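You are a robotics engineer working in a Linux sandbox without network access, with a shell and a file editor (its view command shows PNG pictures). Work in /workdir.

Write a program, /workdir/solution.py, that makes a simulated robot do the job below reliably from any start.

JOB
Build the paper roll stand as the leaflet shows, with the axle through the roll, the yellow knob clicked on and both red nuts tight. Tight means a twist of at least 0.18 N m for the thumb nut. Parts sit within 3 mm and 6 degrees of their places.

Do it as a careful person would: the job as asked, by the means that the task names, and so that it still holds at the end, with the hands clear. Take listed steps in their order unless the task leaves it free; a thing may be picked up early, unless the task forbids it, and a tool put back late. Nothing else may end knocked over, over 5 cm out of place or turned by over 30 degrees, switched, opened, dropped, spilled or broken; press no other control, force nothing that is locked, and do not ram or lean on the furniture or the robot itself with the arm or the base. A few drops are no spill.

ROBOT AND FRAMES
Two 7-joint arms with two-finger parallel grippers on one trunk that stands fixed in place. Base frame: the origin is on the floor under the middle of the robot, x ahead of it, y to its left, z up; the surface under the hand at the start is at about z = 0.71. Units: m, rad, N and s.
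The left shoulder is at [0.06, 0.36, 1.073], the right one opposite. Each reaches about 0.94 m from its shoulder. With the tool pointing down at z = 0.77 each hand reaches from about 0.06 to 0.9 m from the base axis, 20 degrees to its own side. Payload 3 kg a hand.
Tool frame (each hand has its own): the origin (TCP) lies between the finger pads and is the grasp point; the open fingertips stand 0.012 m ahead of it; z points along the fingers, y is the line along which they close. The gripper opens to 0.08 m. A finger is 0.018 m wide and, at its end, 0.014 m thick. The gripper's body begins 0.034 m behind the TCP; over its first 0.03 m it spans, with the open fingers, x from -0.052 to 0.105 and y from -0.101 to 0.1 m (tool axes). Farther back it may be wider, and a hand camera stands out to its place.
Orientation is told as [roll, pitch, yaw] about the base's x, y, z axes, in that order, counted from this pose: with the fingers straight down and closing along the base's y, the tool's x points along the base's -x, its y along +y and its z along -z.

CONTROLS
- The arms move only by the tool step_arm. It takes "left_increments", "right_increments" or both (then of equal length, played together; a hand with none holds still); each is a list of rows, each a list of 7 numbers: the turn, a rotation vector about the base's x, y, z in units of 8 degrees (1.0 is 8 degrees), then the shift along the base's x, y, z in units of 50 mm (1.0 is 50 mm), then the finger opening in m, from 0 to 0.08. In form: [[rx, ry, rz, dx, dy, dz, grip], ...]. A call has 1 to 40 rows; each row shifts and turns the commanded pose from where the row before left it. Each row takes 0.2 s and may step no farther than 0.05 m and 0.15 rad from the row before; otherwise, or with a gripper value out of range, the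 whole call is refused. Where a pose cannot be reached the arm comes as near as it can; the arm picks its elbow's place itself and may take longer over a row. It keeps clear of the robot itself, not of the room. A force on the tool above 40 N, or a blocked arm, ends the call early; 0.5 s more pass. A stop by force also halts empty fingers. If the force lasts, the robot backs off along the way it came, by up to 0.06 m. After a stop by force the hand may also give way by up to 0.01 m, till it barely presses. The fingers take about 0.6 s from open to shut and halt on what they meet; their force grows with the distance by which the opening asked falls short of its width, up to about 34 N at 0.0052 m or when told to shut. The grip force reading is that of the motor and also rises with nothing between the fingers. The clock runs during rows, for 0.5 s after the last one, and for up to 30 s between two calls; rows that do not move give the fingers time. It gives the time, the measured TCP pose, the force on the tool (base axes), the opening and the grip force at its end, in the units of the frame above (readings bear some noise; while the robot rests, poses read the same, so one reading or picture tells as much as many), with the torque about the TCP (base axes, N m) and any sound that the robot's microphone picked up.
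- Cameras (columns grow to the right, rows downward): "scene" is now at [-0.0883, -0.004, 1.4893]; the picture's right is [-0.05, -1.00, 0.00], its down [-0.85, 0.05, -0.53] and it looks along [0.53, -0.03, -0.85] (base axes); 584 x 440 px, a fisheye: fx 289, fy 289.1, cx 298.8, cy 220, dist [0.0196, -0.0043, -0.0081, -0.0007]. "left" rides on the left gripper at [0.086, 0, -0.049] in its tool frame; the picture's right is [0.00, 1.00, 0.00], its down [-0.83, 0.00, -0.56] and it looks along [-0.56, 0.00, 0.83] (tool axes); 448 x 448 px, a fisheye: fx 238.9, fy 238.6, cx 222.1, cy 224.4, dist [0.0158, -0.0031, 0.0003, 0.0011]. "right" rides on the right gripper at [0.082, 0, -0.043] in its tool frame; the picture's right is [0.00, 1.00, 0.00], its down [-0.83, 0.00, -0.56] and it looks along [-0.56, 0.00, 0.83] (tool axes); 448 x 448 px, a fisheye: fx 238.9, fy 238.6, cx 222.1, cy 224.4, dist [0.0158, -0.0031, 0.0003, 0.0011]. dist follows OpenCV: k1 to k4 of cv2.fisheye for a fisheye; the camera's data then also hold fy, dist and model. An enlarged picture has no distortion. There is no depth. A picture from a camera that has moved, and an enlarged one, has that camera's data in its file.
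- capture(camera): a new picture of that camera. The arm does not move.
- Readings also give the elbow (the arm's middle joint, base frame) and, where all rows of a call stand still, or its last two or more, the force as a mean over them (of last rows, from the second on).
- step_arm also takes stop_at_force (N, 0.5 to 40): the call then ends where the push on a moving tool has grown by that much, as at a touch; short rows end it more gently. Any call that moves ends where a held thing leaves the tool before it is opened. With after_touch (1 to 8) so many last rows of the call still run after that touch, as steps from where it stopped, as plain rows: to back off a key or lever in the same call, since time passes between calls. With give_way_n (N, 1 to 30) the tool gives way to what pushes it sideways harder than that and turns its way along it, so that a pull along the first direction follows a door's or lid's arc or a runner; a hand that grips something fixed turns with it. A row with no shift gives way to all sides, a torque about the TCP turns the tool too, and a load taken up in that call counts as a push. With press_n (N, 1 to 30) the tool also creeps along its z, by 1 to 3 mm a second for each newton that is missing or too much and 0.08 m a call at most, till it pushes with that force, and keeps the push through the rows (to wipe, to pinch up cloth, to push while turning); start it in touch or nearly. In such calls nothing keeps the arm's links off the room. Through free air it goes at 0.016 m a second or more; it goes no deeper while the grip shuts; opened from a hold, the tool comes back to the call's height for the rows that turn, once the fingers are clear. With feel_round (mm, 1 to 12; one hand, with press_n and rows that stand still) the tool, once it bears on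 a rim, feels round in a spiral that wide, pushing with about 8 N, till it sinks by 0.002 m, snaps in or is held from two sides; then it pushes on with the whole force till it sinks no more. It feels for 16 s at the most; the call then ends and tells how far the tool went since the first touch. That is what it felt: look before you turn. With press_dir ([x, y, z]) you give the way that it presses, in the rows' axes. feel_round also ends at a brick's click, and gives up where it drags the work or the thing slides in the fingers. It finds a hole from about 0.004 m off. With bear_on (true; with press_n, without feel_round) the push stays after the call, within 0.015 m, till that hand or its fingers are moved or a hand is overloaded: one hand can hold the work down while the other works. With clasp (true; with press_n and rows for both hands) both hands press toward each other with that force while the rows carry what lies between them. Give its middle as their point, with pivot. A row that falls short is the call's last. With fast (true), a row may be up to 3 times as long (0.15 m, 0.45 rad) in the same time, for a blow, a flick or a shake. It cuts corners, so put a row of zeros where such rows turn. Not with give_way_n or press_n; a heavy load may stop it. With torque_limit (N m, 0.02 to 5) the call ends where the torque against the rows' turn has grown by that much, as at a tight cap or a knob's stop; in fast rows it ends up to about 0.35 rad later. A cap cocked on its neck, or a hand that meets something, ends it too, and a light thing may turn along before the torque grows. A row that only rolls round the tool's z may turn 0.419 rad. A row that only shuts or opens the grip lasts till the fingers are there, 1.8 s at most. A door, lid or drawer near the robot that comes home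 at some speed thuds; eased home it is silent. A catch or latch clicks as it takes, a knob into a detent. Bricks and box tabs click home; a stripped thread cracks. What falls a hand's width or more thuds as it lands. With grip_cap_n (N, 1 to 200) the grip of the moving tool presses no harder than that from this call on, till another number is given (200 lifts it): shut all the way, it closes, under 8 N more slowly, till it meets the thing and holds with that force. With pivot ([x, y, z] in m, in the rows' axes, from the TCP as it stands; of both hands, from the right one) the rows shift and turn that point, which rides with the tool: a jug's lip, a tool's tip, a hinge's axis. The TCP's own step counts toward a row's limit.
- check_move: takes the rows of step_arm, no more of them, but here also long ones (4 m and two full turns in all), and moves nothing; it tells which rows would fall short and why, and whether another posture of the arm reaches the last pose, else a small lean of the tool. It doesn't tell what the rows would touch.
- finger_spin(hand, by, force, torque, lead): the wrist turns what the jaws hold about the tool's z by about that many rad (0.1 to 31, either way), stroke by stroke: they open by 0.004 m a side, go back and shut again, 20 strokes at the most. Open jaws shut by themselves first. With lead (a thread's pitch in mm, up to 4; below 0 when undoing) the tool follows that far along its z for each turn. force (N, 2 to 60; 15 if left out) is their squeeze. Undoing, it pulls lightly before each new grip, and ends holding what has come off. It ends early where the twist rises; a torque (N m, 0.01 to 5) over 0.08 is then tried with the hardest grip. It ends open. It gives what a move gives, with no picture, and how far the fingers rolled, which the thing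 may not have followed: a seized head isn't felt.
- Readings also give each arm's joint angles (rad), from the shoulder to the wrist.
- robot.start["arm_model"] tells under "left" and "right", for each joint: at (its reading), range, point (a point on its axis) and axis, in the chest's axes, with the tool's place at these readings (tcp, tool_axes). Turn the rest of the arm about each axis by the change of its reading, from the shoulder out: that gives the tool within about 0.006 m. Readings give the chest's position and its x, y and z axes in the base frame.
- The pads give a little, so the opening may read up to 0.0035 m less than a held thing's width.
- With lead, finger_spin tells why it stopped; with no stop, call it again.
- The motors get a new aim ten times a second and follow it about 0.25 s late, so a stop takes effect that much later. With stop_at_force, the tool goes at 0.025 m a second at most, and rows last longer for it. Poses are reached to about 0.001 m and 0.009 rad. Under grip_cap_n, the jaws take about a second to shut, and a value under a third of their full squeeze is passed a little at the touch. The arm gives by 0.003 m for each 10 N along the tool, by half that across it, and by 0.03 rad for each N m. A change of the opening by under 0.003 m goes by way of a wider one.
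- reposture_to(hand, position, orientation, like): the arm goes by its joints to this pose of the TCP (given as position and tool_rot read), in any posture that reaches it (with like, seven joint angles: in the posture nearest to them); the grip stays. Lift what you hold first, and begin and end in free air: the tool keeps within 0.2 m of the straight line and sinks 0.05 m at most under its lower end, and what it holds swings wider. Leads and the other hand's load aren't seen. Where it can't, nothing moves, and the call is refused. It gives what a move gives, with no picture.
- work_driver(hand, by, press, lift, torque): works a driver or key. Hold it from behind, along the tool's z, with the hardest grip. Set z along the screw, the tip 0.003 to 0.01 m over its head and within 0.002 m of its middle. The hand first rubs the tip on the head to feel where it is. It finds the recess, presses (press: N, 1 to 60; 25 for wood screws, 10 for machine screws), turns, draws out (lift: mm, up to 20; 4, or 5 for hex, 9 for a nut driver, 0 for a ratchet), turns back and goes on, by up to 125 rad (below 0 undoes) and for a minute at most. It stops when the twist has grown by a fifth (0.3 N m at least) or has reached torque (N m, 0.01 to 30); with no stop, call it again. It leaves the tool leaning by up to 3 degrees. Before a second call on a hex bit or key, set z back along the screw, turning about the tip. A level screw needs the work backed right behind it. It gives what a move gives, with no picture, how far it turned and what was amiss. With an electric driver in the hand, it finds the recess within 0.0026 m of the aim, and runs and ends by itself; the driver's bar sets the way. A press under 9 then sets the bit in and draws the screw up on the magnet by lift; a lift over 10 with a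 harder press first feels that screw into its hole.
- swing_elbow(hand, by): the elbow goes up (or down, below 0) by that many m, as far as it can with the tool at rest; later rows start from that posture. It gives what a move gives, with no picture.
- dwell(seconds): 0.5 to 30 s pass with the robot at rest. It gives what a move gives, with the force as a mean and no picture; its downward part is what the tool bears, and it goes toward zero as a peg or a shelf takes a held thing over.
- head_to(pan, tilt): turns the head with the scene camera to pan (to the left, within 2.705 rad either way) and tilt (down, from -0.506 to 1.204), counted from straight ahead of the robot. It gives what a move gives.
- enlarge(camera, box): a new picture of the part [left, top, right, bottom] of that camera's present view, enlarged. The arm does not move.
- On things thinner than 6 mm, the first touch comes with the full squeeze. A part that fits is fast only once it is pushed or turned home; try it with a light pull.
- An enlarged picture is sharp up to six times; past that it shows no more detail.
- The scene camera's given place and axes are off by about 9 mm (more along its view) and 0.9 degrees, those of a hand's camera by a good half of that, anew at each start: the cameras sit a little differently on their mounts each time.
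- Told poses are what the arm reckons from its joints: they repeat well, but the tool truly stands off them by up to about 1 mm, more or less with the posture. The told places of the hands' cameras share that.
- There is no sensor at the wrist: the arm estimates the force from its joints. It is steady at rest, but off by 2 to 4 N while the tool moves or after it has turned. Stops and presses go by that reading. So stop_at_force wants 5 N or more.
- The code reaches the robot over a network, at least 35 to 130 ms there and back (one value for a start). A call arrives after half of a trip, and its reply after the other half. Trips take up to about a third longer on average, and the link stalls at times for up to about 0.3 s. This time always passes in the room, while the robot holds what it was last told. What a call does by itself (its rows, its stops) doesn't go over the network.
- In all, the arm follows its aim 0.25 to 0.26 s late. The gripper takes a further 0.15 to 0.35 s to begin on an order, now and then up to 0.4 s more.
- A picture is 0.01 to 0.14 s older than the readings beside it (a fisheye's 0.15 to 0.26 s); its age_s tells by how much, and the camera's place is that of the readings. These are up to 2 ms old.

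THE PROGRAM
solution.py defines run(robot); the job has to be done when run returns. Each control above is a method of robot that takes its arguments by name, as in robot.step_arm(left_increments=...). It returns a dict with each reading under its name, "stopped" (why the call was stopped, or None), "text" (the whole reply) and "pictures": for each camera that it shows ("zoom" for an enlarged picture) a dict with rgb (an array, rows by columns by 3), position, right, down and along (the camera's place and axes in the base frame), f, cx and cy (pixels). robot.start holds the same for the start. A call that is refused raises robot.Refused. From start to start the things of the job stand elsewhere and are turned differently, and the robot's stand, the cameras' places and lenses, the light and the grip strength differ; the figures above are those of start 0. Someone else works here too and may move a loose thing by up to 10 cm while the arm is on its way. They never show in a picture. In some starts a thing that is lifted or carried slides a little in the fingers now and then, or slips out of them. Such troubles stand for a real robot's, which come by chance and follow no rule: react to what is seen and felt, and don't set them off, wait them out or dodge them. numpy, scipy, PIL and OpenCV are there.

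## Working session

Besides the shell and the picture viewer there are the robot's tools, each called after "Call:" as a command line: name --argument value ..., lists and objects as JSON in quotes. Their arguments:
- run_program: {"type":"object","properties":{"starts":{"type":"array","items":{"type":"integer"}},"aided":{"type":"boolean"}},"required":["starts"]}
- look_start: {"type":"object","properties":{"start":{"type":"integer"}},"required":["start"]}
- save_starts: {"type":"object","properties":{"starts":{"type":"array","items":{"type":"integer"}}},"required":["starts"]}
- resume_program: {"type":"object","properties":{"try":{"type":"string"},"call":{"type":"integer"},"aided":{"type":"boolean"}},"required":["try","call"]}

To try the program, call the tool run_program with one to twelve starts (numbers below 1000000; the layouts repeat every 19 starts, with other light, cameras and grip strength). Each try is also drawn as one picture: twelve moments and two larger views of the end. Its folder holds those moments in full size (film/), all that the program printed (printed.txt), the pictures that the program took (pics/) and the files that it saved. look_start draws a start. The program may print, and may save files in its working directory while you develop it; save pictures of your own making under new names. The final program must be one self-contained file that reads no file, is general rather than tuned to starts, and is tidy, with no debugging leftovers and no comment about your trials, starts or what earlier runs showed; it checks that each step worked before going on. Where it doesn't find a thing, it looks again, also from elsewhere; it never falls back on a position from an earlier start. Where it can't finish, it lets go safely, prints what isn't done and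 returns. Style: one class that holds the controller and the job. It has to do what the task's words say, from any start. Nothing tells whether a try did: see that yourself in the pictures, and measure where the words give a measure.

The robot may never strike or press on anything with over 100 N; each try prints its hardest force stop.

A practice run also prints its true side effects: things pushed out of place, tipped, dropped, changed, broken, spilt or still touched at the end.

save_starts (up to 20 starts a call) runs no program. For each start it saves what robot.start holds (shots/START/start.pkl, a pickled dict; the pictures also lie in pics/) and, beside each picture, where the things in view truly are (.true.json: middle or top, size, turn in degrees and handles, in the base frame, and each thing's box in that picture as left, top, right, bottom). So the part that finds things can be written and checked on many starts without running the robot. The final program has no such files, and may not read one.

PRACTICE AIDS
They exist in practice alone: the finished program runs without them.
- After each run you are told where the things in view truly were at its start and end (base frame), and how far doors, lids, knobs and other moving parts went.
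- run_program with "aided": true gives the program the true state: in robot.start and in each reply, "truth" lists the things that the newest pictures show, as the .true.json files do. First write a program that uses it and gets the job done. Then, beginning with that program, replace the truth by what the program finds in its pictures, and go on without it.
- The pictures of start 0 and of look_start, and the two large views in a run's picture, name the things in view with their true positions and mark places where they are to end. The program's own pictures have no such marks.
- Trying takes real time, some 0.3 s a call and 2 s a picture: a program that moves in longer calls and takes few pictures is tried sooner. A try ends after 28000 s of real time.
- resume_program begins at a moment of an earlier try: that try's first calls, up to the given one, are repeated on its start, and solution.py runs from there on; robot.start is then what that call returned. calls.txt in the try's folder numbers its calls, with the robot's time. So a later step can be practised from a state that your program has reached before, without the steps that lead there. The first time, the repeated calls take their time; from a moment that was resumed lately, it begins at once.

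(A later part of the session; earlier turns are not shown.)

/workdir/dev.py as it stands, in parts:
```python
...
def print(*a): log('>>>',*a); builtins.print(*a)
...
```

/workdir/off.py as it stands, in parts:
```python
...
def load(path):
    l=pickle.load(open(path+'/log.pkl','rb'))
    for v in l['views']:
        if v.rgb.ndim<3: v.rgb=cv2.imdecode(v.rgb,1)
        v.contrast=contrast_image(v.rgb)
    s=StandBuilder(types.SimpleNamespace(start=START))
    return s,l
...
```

```bash
cd /workdir && grep -v "^ #" runs/051_start18/log.txt | cut -c1-200
```

```text
parked [-0.14 -0.44 -0.42  2.47 -0.15  1.35  0.15] [ 357.5 -563.4 1060.1] [-179.9  -15.3  145.7]
twist -1.2 [-1.06  0.    0.46  2.2   0.    1.2   0.  ] [ 451.4 -627.8 1006.5] [179.9 -14.9 145.5]
twist -1.8 [-1.06  0.    0.46  2.2   0.    1.2   0.  ] [ 451.3 -627.6 1006.8] [-180.   -14.9  145.5]
twist -2.45 [-2.16 -0.02  1.56  2.2   0.02  1.2  -0.01] [ 451.1 -627.  1007.4] [-180.   -14.8  145.5]
back [-0.6  -0.4   0.    2.48  0.    1.32  0.  ] [ 357.  -563.6 1059.8] [180.  -14.8 145.4]
untwist -1.8 [-1.71  0.01  1.11  2.19 -0.01  1.21  0.01] [ 451.2 -627.2 1007. ] [179.9 -15.2 145.6]
untwist -1.2 [-1.71  0.01  1.11  2.19 -0.01  1.21  0.01] [ 451.  -627.4 1006.8] [179.9 -15.2 145.5]
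untwist -0.6 [-1.71  0.01  1.11  2.19 -0.01  1.21  0.01] [ 451.  -627.4 1006.8] [179.9 -15.3 145.5]
back [-0.6  -0.4   0.    2.48  0.    1.33  0.  ] [ 357.  -563.5 1059.6] [180.  -15.2 145.6]
twist -1.2 [-1.09  0.01  0.49  2.2  -0.    1.21  0.  ] [ 451.1 -627.3 1006.5] [-179.9  -15.2  145.6]
twist -1.8 [-1.08  0.01  0.48  2.2  -0.    1.21  0.  ] [ 451.3 -627.7 1006.8] [-179.9  -15.1  145.6]
twist -2.45 [-2.18 -0.02  1.58  2.2   0.01  1.2  -0.01] [ 451.  -627.3 1006.7] [-179.8  -14.8  145.6]
direct [-1.37  0.    0.77  2.2  -0.    1.2   0.  ] [ 451.  -627.6 1006.7] [180.  -14.8 145.5]
back [-0.6  -0.4   0.    2.48  0.    1.33  0.  ] [ 357.3 -562.9 1059.9] [180.  -14.9 145.7]
max rss 81 MB, cpu 0 s
```

```bash
cd /workdir && tail -8 runs/049_start41/log.txt | cut -c1-250; for r in 036_start23 036_start25 036_start33; do tail -5 runs/$r/log.txt | cut -c1-250; done; python3 - <<'EOF'
import pickle,glob
for r in ('036_start23','036_start25','036_start33','049_start41'):
    for m in sorted(glob.glob(f'runs/{r}/mark_T*.pkl'))[-1:]:
        d=pickle.load(open(m,'rb')); print(m,d['reading']['right_joint angles'],d['reading']['right_position'],d['held'])
EOF
```

```text
 #471 t=781 reposture_to {'hand': 'right'} r [ 451.8 -627.8 1007.3] F[ 0.6 -4.1 -6.6] T[0.39 0.48 0.22] o26.9[-2.45 -0.01  1.85  2.2   0.01  1.2  -0.01] 
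>>> Trouble: it found no way there; nothing moved.
== begin clear_hands ()
 #478 t=795 reposture_to {'hand': 'right'} r [ 357.4 -563.4 1059.7] F[ 1.4 -4.4 -7. ] T[0.42 0.51 0.19] o26.6[-0.59 -0.4  -0.01  2.48  0.    1.32 -0.  ] 
 #481 t=803 step_arm {'stop_at_force': 6} r [ 485.6 -203.3  733.9] F[ 0.  -1.1  1.6] T[ 0.21  0.07 -0.05] o26.6 stopped in row 13 (right hand): the force on the tool changed by as much as was asked; the commanded pose now lies on the row's line, as f
 #486 t=814 reposture_to {'hand': 'right'} r [ 357.4 -563.  1060.2] F[ 1.3 -1.7 -0.5] T[0.01 0.29 0.  ] o42.6[-0.59 -0.4  -0.    2.48 -0.    1.33  0.01] 
== 7 call 486 t=814
>>> Not done: the knob, centring the roll, the ledge, the bar, the right nut, the left nut.
>>> Trouble: it found no way there; nothing moved.
== begin clear_hands ()
 #271 t=441 step_arm {'stop_at_force': 6} r [ 442.3 -274.5  733.5] F[-2.4  1.4  1.4] T[-0.02 -0.21  0.  ] o26.6 stopped in row 12 (right hand): the force on the tool changed by as much as was asked; the commanded pose now lies on the row's line, as f
== 7 call 275 t=449
>>> Not done: the knob, centring the roll, the ledge, the bar, the right nut, the left nut.
== begin clear_hands ()
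 #318 t=508 step_arm {'stop_at_force': 6} r [ 534.6 -299.2  734.7] F[-2.2  0.8  0. ] T[-0.15  0.01 -0.06] o26.5 stopped in row 14 (right hand): the force on the tool changed by as much as was asked; the commanded pose now lies on the row's line, as f
 #323 t=520 reposture_to {'hand': 'right'} r [ 357.3 -563.5 1059.9] F[ 1.   2.2 -5.4] T[-0.12  0.21  0.15] o42.4[-0.6  -0.4   0.    2.48  0.    1.33 -0.  ] 
== 7 call 323 t=520
>>> Not done: the knob, centring the roll, the ledge, the bar, the right nut, the left nut.
>>> Trouble: it found no way there; nothing moved.
== begin clear_hands ()
 #262 t=402 step_arm {'stop_at_force': 6} r [ 414.5 -200.5  735.3] F[-0.8  2.6  0.4] T[-0.42 -0.1  -0.03] o26.6 stopped in row 12 (right hand): the force on the tool changed by as much as was asked; the commanded pose now lies on the row's line, as f
== 7 call 266 t=410
>>> Not done: the knob, centring the roll, the ledge, the bar, the right nut, the left nut.
runs/036_start23/mark_T6.pkl [-2.578, 0.803, 2.142, 2.438, -0.541, 1.51, 0.539] [0.3574, -0.5634, 1.0601] {'left': None, 'right': 'knob'}
runs/036_start25/mark_T8.pkl [-2.58, 0.81, 2.147, 2.445, -0.545, 1.511, 0.548] [0.3565, -0.562, 1.0599] {'left': None, 'right': 'knob'}
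runs/036_start33/mark_T6.pkl [-2.567, 0.81, 2.138, 2.436, -0.546, 1.52, 0.545] [0.3572, -0.5627, 1.0599] {'left': None, 'right': 'knob'}
runs/049_start41/mark_T8.pkl [-2.445, -0.009, 1.843, 2.196, 0.009, 1.204, -0.005] [0.4513, -0.6275, 1.0074] {'left': None, 'right': 'knob'}
```

```bash
cd /workdir && ls && wc -l src/* && cat src/10_head.py
```

```text
__pycache__
build.py
dev.py
e1.py
ed.py
fs.py
k1.py
k2.py
kin.py
lib0.py
lint.py
m1.py
m2.py
m3.py
meas.py
o1.py
o10.py
o11.py
o12.py
o13.py
o14.py
o15.py
o16.py
o17.py
o18.py
o19.py
o2.py
o20.py
o3.py
o4.py
o5.py
o6.py
o7.py
o8.py
o9.py
off.py
pics
ps.py
runs
sheet.py
shots
solution.py
src
src_v1
src_v2
src_v3
src_v4
src_v5
src_v6
start0
t.py
t_kin.py
t_map.py
t_nut.py
t_pry.py
t_pry2.py
t_pry3.py
t_rep.py
t_survey.py
t_yaw.py
tmp
  360 src/10_head.py
  491 src/20_body.py
  360 src/30_find.py
  478 src/40_job.py
    4 src/90_run.py
 1693 total
"""Builds the paper roll stand with two arms, following the leaflet's seven steps.

Every part is known by its shape. The hand cameras are calibrated on the board, parts are located by
fitting their edges to pictures, and a held part is measured against its seat before it is put in.
Poses are 4 x 4 matrices in metres; shapes are given in millimetres and angles in degrees.
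"""
from contextlib import suppress
from functools import cache
from itertools import product
from types import SimpleNamespace

import cv2
import numpy as np
from scipy.ndimage import gaussian_filter1d, maximum_filter
from scipy.spatial.transform import Rotation

MM = 0.001
TABLE = 0.71
HANDS = ("left", "right")
OTHER = {"left": "right", "right": "left"}
SIDE = {"left": 1, "right": -1}
SHOULDER = {hand: np.array([0.06, 0.36 * side]) for hand, side in SIDE.items()}
NEAR = 0.36  # nearer than this to its shoulder, a hand is cramped
OPEN = 0.08
POSTURE = [-0.6, -0.41, 0.0, 2.48, 0.0, 1.33, 0.0]  # the joint angles of a parked arm
WRIST = 150  # how far a hand turns to either side of its middle
GIVE = 0.0003  # how far the arm yields along the fingers for each newton
SEEN = 0.62  # the share of a part's edges that a picture has to bear out


# ---------------------------------------------------------------- geometry

def at(x=0.0, y=0.0, z=0.0):
    pose = np.eye(4)
    pose[:3, 3] = x, y, z
    return pose


def turn(axis, degrees):
    pose = np.eye(4)
    pose[:3, :3] = Rotation.from_euler(axis, degrees, degrees=True).as_matrix()
    return pose


def down(yaw=0.0, lean=0.0):
    """Fingers down, camera toward -x, then leaned (above 0 the camera rises) and turned."""
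    return turn("z", yaw) @ turn("y", lean) @ np.diag([-1.0, 1.0, -1.0, 1.0])


def inv(pose):
    return np.linalg.inv(pose)


def carry(pose, points):
    return np.asarray(points, float) @ pose[:3, :3].T + pose[:3, 3]


def unit(vectors):
    return vectors / np.maximum(np.linalg.norm(vectors, axis=-1, keepdims=True), 1e-12)


def nudge(twist):
    """The pose made of a shift and a rotation vector."""
    pose = at(*twist[:3])
    pose[:3, :3] = Rotation.from_rotvec(twist[3:]).as_matrix()
    return pose


def rotvec(pose):
    return Rotation.from_matrix(pose[:3, :3]).as_rotvec()


def apart(a, b):
    """Distance and angle between two poses."""
    return np.linalg.norm(a[:3, 3] - b[:3, 3]), np.degrees(np.linalg.norm(rotvec(inv(a) @ b)))


def wrap(degrees):
    return (degrees + 180.0) % 360.0 - 180.0


def yaw_of(pose):
    return np.degrees(np.arctan2(pose[1, 0], pose[0, 0]))


def level(pose):
    """The same place and heading with the z axis upright."""
    return at(*pose[:3, 3]) @ turn("z", yaw_of(pose))


def raised(pose, height):
    return at(z=height - pose[2, 3]) @ pose


def squares(points):
    """The indices of points in a map of 200 by 200 squares of 1 cm."""
    return tuple(np.clip(((points[:, :2] + [0.5, 1.0]) * 100).astype(int), 0, 199).T)


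def doubt(x, y, z, roll, pitch, yaw):
    """Standard deviations of a pose along and about its own axes, from mm and degrees."""
    return np.r_[np.array([x, y, z]) * MM, np.radians([roll, pitch, yaw])]


# ---------------------------------------------------------------- shapes

def box(x0, x1, y0, y1, z0, z1, hole=False):
    low, high = np.array([x0, y0, z0]) * MM, np.array([x1, y1, z1]) * MM
    return SimpleNamespace(middle=(low + high) / 2, half=np.abs(high - low) / 2, axis=None, hole=hole)


def rod(axis, start, end, radius, offset=(0, 0, 0), hole=False):
    middle, half = np.array(offset, float), np.full(3, float(radius))
    middle[axis], half[axis] = (start + end) / 2, (end - start) / 2
    return SimpleNamespace(middle=middle * MM, half=half * MM, axis=axis, hole=hole, radius=radius * MM)


def tray(length, width):
    x, y = length / 2, width / 2
    return [box(-x, x, -y, y, 0, 11), box(5 - x, x - 5, 5 - y, y - 5, 4, 11, hole=True)]


def hand_solids(opening):
    """The room that the fingers close on, the hand's camera, the gripper and the wrist in the tool frame."""
    y = opening / MM / 2
    solids = [box(-9, 9, -y, y, -6, 12), box(75, 107, -15, 15, -72, -34), box(-20, 20, -102, 102, -108, -37),
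              box(-9, 9, -100, 100, -37, -34), box(-52, -32, -17, 17, -80, -45), rod(2, -260, -108, 46)]
    for s in (-1, 1):
        solids += [box(-9, 9, s * y, s * (y + 14), -6, 12), box(-10, 10, s * (y + 8), s * (y + 20), -18, -6),
                   box(-10.5, 10.5, s * (y + 12), s * (y + 26), -34, -18)]
    return solids


def shape(colour, rest, period, solids):
    """rest: usual height of the shape's origin over the table; period: the turn that maps it on itself."""
    return SimpleNamespace(colour=colour, rest=rest * MM, period=period, solids=solids)


# Long parts lie along their x axis and are gripped along y. Origins: the middle of the board's top, a side
# piece's shoulder, the inner face of the axle's head, the roll's middle, and the underside of all others.
SLOT_X, SLOT_Y, STUD_X, STUD_Y = 115, 35, 125, -52
SHAPES = {
    "board": shape("wood", 20, 360, [box(-150, 150, -75, 75, -20, 0)] + [
        solid for s in (-1, 1) for solid in (
            box(s * SLOT_X - 6.5, s * SLOT_X + 6.5, SLOT_Y - 20.5, SLOT_Y + 20.5, -16, 0, hole=True),
            rod(2, 0, 22, 3, (s * STUD_X, STUD_Y, 0)))]),
    "fork": shape("teal", 10, 360, [box(-14.8, 0, -20, 20, -5.9, 5.9), box(0, 81.8, -27, 27, -5.9, 5.9),
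                                    box(81.8, 93.7, -20, 20, -5.9, 5.9), box(39, 94, -6.5, 6.5, -6, 6, hole=True)]),
    "axle": shape("wood", 19, 360, [rod(0, -20, -17, 11), rod(0, -17, 0, 14), rod(0, 0, 260.7, 6)]),
    "roll": shape("white", 32, 180, [rod(0, -105, 105, 28), rod(0, -105, 105, 11, hole=True)]),
    "knob": shape("yellow", 0, 0, [rod(2, 0, 18, 14), rod(2, 18, 21, 11), rod(2, 0, 13, 6.3, hole=True)]),
    "ledge": shape("white", 11, 180, [box(-135, 135, -29, 29, 0, 10)] + [
        solid for s in (-1, 1) for solid in (
            box(s * SLOT_X - 7, s * SLOT_X + 7, -21, 21, 0, 10, hole=True), box(-98, 98, s * 23, s * 29, 10, 16))]),
    "bar": shape("teal", 11, 180, [box(-140, 140, -11, 11, 0, 10)] + [
        rod(2, 0, 10, 3.8, (s * STUD_X, 0, 0), hole=True) for s in (-1, 1)]),
    "nut": shape("red", 0, 0, [rod(2, 0, 4, 7.5), rod(2, 4, 16, 13.7), rod(2, 0, 16, 3.25, hole=True)]),
    "large tray": shape("black", 0, 180, tray(330, 310)),
    "small tray": shape("black", 0, 180, tray(210, 220)),
}
# How wide each part is between the fingers, and at what height and places along it it can be gripped.
GRIPS = {"fork": (54, 8.5, (16, 40, 65)), "axle": (28, 2, (-11.5,)), "roll": (56, 3, (0, -40, 40, -80, 80)),
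         "ledge": (58, 14, (0, -40, 40, -80, 80, -120, 120)), "bar": (22, 14, (0, -50, 50, -100, 100)),
         "knob": (28, 16, (0,)), "nut": (27, 16, (0,))}
LEANS = (-22, 50)  # how far a hand can lean when it is down on the table
AXLE, AXLE_Z, AXLE_X = 0.261, 0.045, 0.124  # the shaft's length and height, and the places of head and knob
ROLL_Z, LEDGE_Z, PRONG_Z, STUD_Z = 0.0415, 0.082, 0.094, 0.022  # heights over the board
FORKS, NUTS, SMALL = ("fork1", "fork2"), ("nut1", "nut2"), ("knob", "nut1", "nut2")
STROKES = {"right": (55, -17), "left": (17, -55)}  # the hand's turns at its stud that keep it off the stand
BOARD, LYING, LOOSE = doubt(3, 3, 0.3, 0.1, 0.1, 1), doubt(3, 3, 2, 1, 1, 2), doubt(3, 3, 3, 3, 3, 3)
RESTING, ALONG = doubt(3, 3, 0.2, 0.1, 0.1, 2), doubt(2, 0.5, 0.5, 0.1, 0.1, 0.1)
HELD, SLID = doubt(2, 1.2, 2, 0.5, 1.5, 0.5), doubt(5, 1, 5, 0.3, 7, 0.3)  # in the axes of the holding tool
ENDS = [[-SLOT_X * MM, 0, 0], [SLOT_X * MM, 0, 0]]
YAWS = sorted(range(-180, 180, 15), key=abs)
FORK_GRASPS = [at(0.077) @ turn("y", -90) @ turn("z", yaw) for yaw in (180, 0)]
HEAD_GRASP = at(-0.0165) @ down(0, -30)  # on the axle's head, clear of the side piece
ROLL_GRASP = at(-0.003, 0, 0.003) @ down(0, 10)  # where roll and axle balance, the camera over the side piece


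def shape_of(name):
    return SHAPES[name.rstrip("12")]


def width_of(name):
    return GRIPS[name.rstrip("12")][0] * MM


def centre_of(name):
    ends = np.array([solid.middle + s * solid.half for solid in shape_of(name).solids for s in (-1, 1)])
    return (ends.min(0) + ends.max(0)) / 2


def ways_to_lie(name, pose):
    """Poses with the same middle in which a dropped part may have come to rest."""
    if name in SMALL:
        turns = [turn("y", 180)] + [turn("z", yaw) @ turn("y", 90) for yaw in range(0, 360, 30)]
    else:
        turns = [turn(axis, angle) for axis in "xy" for angle in (-17, 17)] + [turn("x", 180)] * (name == "ledge")
    return [level(pose @ at(*centre_of(name))) @ tilt @ at(*-centre_of(name)) for tilt in [at(), *turns]]


def grasps_of(name, pose):
    """All grasps of a part that lies so, in its frame; those of a tumbled nut or knob allow to tip it up."""
    if name in SMALL:
        yaws = YAWS if abs(pose[2, 2]) > 0.7 else [yaw_of(pose @ turn("y", -90)) + flip for flip in (0, 180)]
        tools = [at(*carry(pose, centre_of(name))) @ down(yaw, lean) @ at(z=-0.004) for lean in LEANS for yaw in yaws]
        return sorted((inv(pose) @ tool for tool in tools), key=lambda grasp: setting_lean(name, inv(grasp))[1])
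    _, height, places = GRIPS[name.rstrip("12")]
    return [turn("x", 180 * (pose[2, 2] < 0)) @ at(x * MM, 0, height * MM) @ down(yaw, lean)
            for lean in (0, 30) for x in places for yaw in (0, 180)]


def setting_lean(name, in_hand):
    """The hand's lean that best sets a held part down the right way up, and the tilt that is left."""
    lean = np.degrees(np.arctan2(in_hand[0, 2], -in_hand[2, 2]))
    lean = (lean + 70) % 180 - 70 if name in FORKS else wrap(lean - 14) + 14
    return np.clip(lean, *LEANS), round(abs(lean - np.clip(lean, *LEANS)))


def span(solid, origin, rays):
    """Where rays enter and leave a box or rod; entry lies beyond exit for a miss."""
    start = origin - solid.middle
    safe = np.where(np.abs(rays) < 1e-9, 1e-9, rays)
    a, b = (-solid.half - start) / safe, (solid.half - start) / safe
    enter, leave = np.minimum(a, b).max(1), np.maximum(a, b).min(1)
    if solid.axis is not None:
        flat = np.arange(3) != solid.axis
        s, d = start[flat], safe[:, flat]
        square = (d * d).sum(1)
        middle = -(d @ s) / square
        reach = middle ** 2 - (s @ s - solid.radius ** 2) / square
        half = np.sqrt(np.maximum(reach, 0))
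        enter = np.maximum(enter, np.where(reach > 0, middle - half, np.inf))
        leave = np.minimum(leave, middle + half)
    return enter, leave


def cast(solids, origin, targets):
    """How far the rays from origin toward the targets go before they meet the solids."""
    rays = unit(targets - origin)
    enter, leave = np.array([span(solid, origin, rays) for solid in solids]).transpose(1, 0, 2)
    hole = np.array([solid.hole for solid in solids])
    first = np.where(hole[:, None], leave, enter)
    within = (first[:, None] + 1e-6 > enter) & (first[:, None] + 1e-6 < leave)
    return np.where(within[:, ~hole].any(1) & ~within[:, hole].any(1) & (first > 0), first, 9.0).min(0)


def distance(solids, points):
    """Signed distance of points from the solids."""
    result = np.full(len(points), np.inf)
    for solid in sorted(solids, key=lambda s: s.hole):
        offset = points - solid.middle
        over = np.abs(offset) - solid.half
        if solid.axis is not None:
            radial = np.linalg.norm(np.delete(offset, solid.axis, 1), axis=1) - solid.radius
            over = np.c_[over[:, solid.axis], radial]
        gap = np.linalg.norm(np.maximum(over, 0), axis=1) + np.minimum(over.max(1), 0)
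        result = np.maximum(result, -gap) if solid.hole else np.minimum(result, gap)
    return result


def outline(solids, eye=(1, 1, 1), step=0.006):
    """Points on the solids' edges and the steps between them, with the flanks of rods as seen from eye."""
    points, directions = [], []

    def line(middle, axis, half):
        count = int(np.clip(2 * half / step, 3, 250))
        steps = np.linspace(-1, 1, count) * max(half - 0.0015, half * 0.4)
        points.append(middle + np.outer(steps, np.eye(3)[axis]))
        directions.append(np.tile(np.eye(3)[axis] * 2 * half / count, (count, 1)))

    for solid in solids:
        if solid.axis is None:
            for axis in range(3):
                for signs in ((-1, -1), (-1, 1), (1, -1), (1, 1)):
                    line(solid.middle + np.insert(signs, axis, 0) * solid.half, axis, solid.half[axis])
            continue
        along, u, v = np.roll(np.eye(3), -solid.axis, 0)
        angles = np.linspace(0, 2 * np.pi, int(np.clip(2 * np.pi * solid.radius / step, 16, 120)), endpoint=False)
        ring = np.outer(np.cos(angles), u) + np.outer(np.sin(angles), v)
        for s in (-1, 1):
            points.append(solid.middle + s * solid.half * along + solid.radius * ring)
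            directions.append(np.cross(along, ring) * solid.radius * angles[1])
        eu, ev = (eye - solid.middle) @ u, (eye - solid.middle) @ v
        if not solid.hole and np.hypot(eu, ev) > solid.radius and solid.half[solid.axis] > 0.002:
            for angle in np.arctan2(ev, eu) + np.array([-1, 1]) * np.arccos(solid.radius / np.hypot(eu, ev)):
                flank = solid.middle + solid.radius * (np.cos(angle) * u + np.sin(angle) * v)
                line(flank, solid.axis, solid.half[solid.axis])
    return np.vstack(points), np.vstack(directions)


@cache
def points_of(name):
    return outline(shape_of(name).solids)[0]


def visible_edges(solids, eye, points, directions):
    """Those edge points that show from eye: place, direction, sideways direction and whether on the
    silhouette, where the sideways direction points away from the part."""
    reach = np.linalg.norm(points - eye, axis=1)
    across = np.cross(directions, points - eye)
    facing = np.linalg.norm(across, axis=1) / reach / np.linalg.norm(directions, axis=1)
    across = unit(across)
    step = 0.0003
    middle, plus, minus = (cast(solids, eye, points + s * step * across) for s in (0, 1, -1))
    silhouette = (plus > 8) != (minus > 8)
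    crease = (plus < 8) & (minus < 8) & (np.abs(plus + minus - 2 * reach) > step)
    keep = (silhouette | crease) & (middle > reach - 0.0005) & (facing > 0.05)
    keep &= np.minimum(plus, minus) < reach + 0.004
    across[minus > 8] *= -1
    return points[keep], directions[keep], across[keep], silhouette[keep]


# ---------------------------------------------------------------- pictures

def project(lens, camera, points):
    """Pixels of base-frame points; points far off the axis land outside the picture."""
    local = carry(inv(camera), points)
    if "dist" in lens:
        radius = np.maximum(np.hypot(local[:, 0], local[:, 1]), 1e-9)
        angle = np.arctan2(radius, local[:, 2])
        scale = angle * np.polyval([*lens["dist"][::-1], 1.0], np.minimum(angle, 1.2) ** 2) / radius
    else:
        scale = 1 / np.maximum(local[:, 2], 1e-4)
    return local[:, :2] * scale[:, None] * [lens["f"], lens.get("fy", lens["f"])] + [lens["cx"], lens["cy"]]


def in_picture(lens, camera, points):
    pixels = project(lens, camera, points)
    lit = "dist" not in lens or np.linalg.norm(pixels - [lens["cx"], lens["cy"]], axis=1) < 245
    return ((pixels > 4) & (pixels < 443)).all(1) & lit


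def sample(image, pixels):
    pixels = pixels.astype(np.float32)
    return cv2.remap(image, pixels[..., 0], pixels[..., 1], cv2.INTER_LINEAR, borderMode=cv2.BORDER_REPLICATE)


def ramp(value, low, high):
    return np.clip((value - low) / (high - low), 0, 1)


def likeness(rgb, colour):
    """How much each pixel looks like a part's colour, from 0 to 1."""
    hue, saturation, value = cv2.split(cv2.cvtColor(rgb.astype(np.float32) / 255, cv2.COLOR_RGB2HSV))
    if colour == "white":
        return ramp(saturation, 0.42, 0.28) * ramp(value, 0.2, 0.4)
    if colour == "black":
        return ramp(value, 0.42, 0.22)
    middle, width, pale = {"wood": (32, 14, 0.24), "teal": (186, 22, 0.36),
                           "red": (2, 13, 0.5), "yellow": (50, 9, 0.6)}[colour]
    return (ramp(np.abs(wrap(hue - middle)), width + 7, width) * ramp(saturation, pale - 0.09, pale + 0.09)
            * ramp(saturation * value, 0.03, 0.07))


def contrast_image(rgb):
    """Brightness and colour channels in which a step counts alike in light and in shade."""
    light = np.log(cv2.GaussianBlur(rgb.astype(np.float32), (0, 0), 0.7) + 40)
    return light @ np.array([[0.33, 1.0, -0.5], [0.33, 0.0, 1.0], [0.33, -1.0, -0.5]], np.float32)
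```

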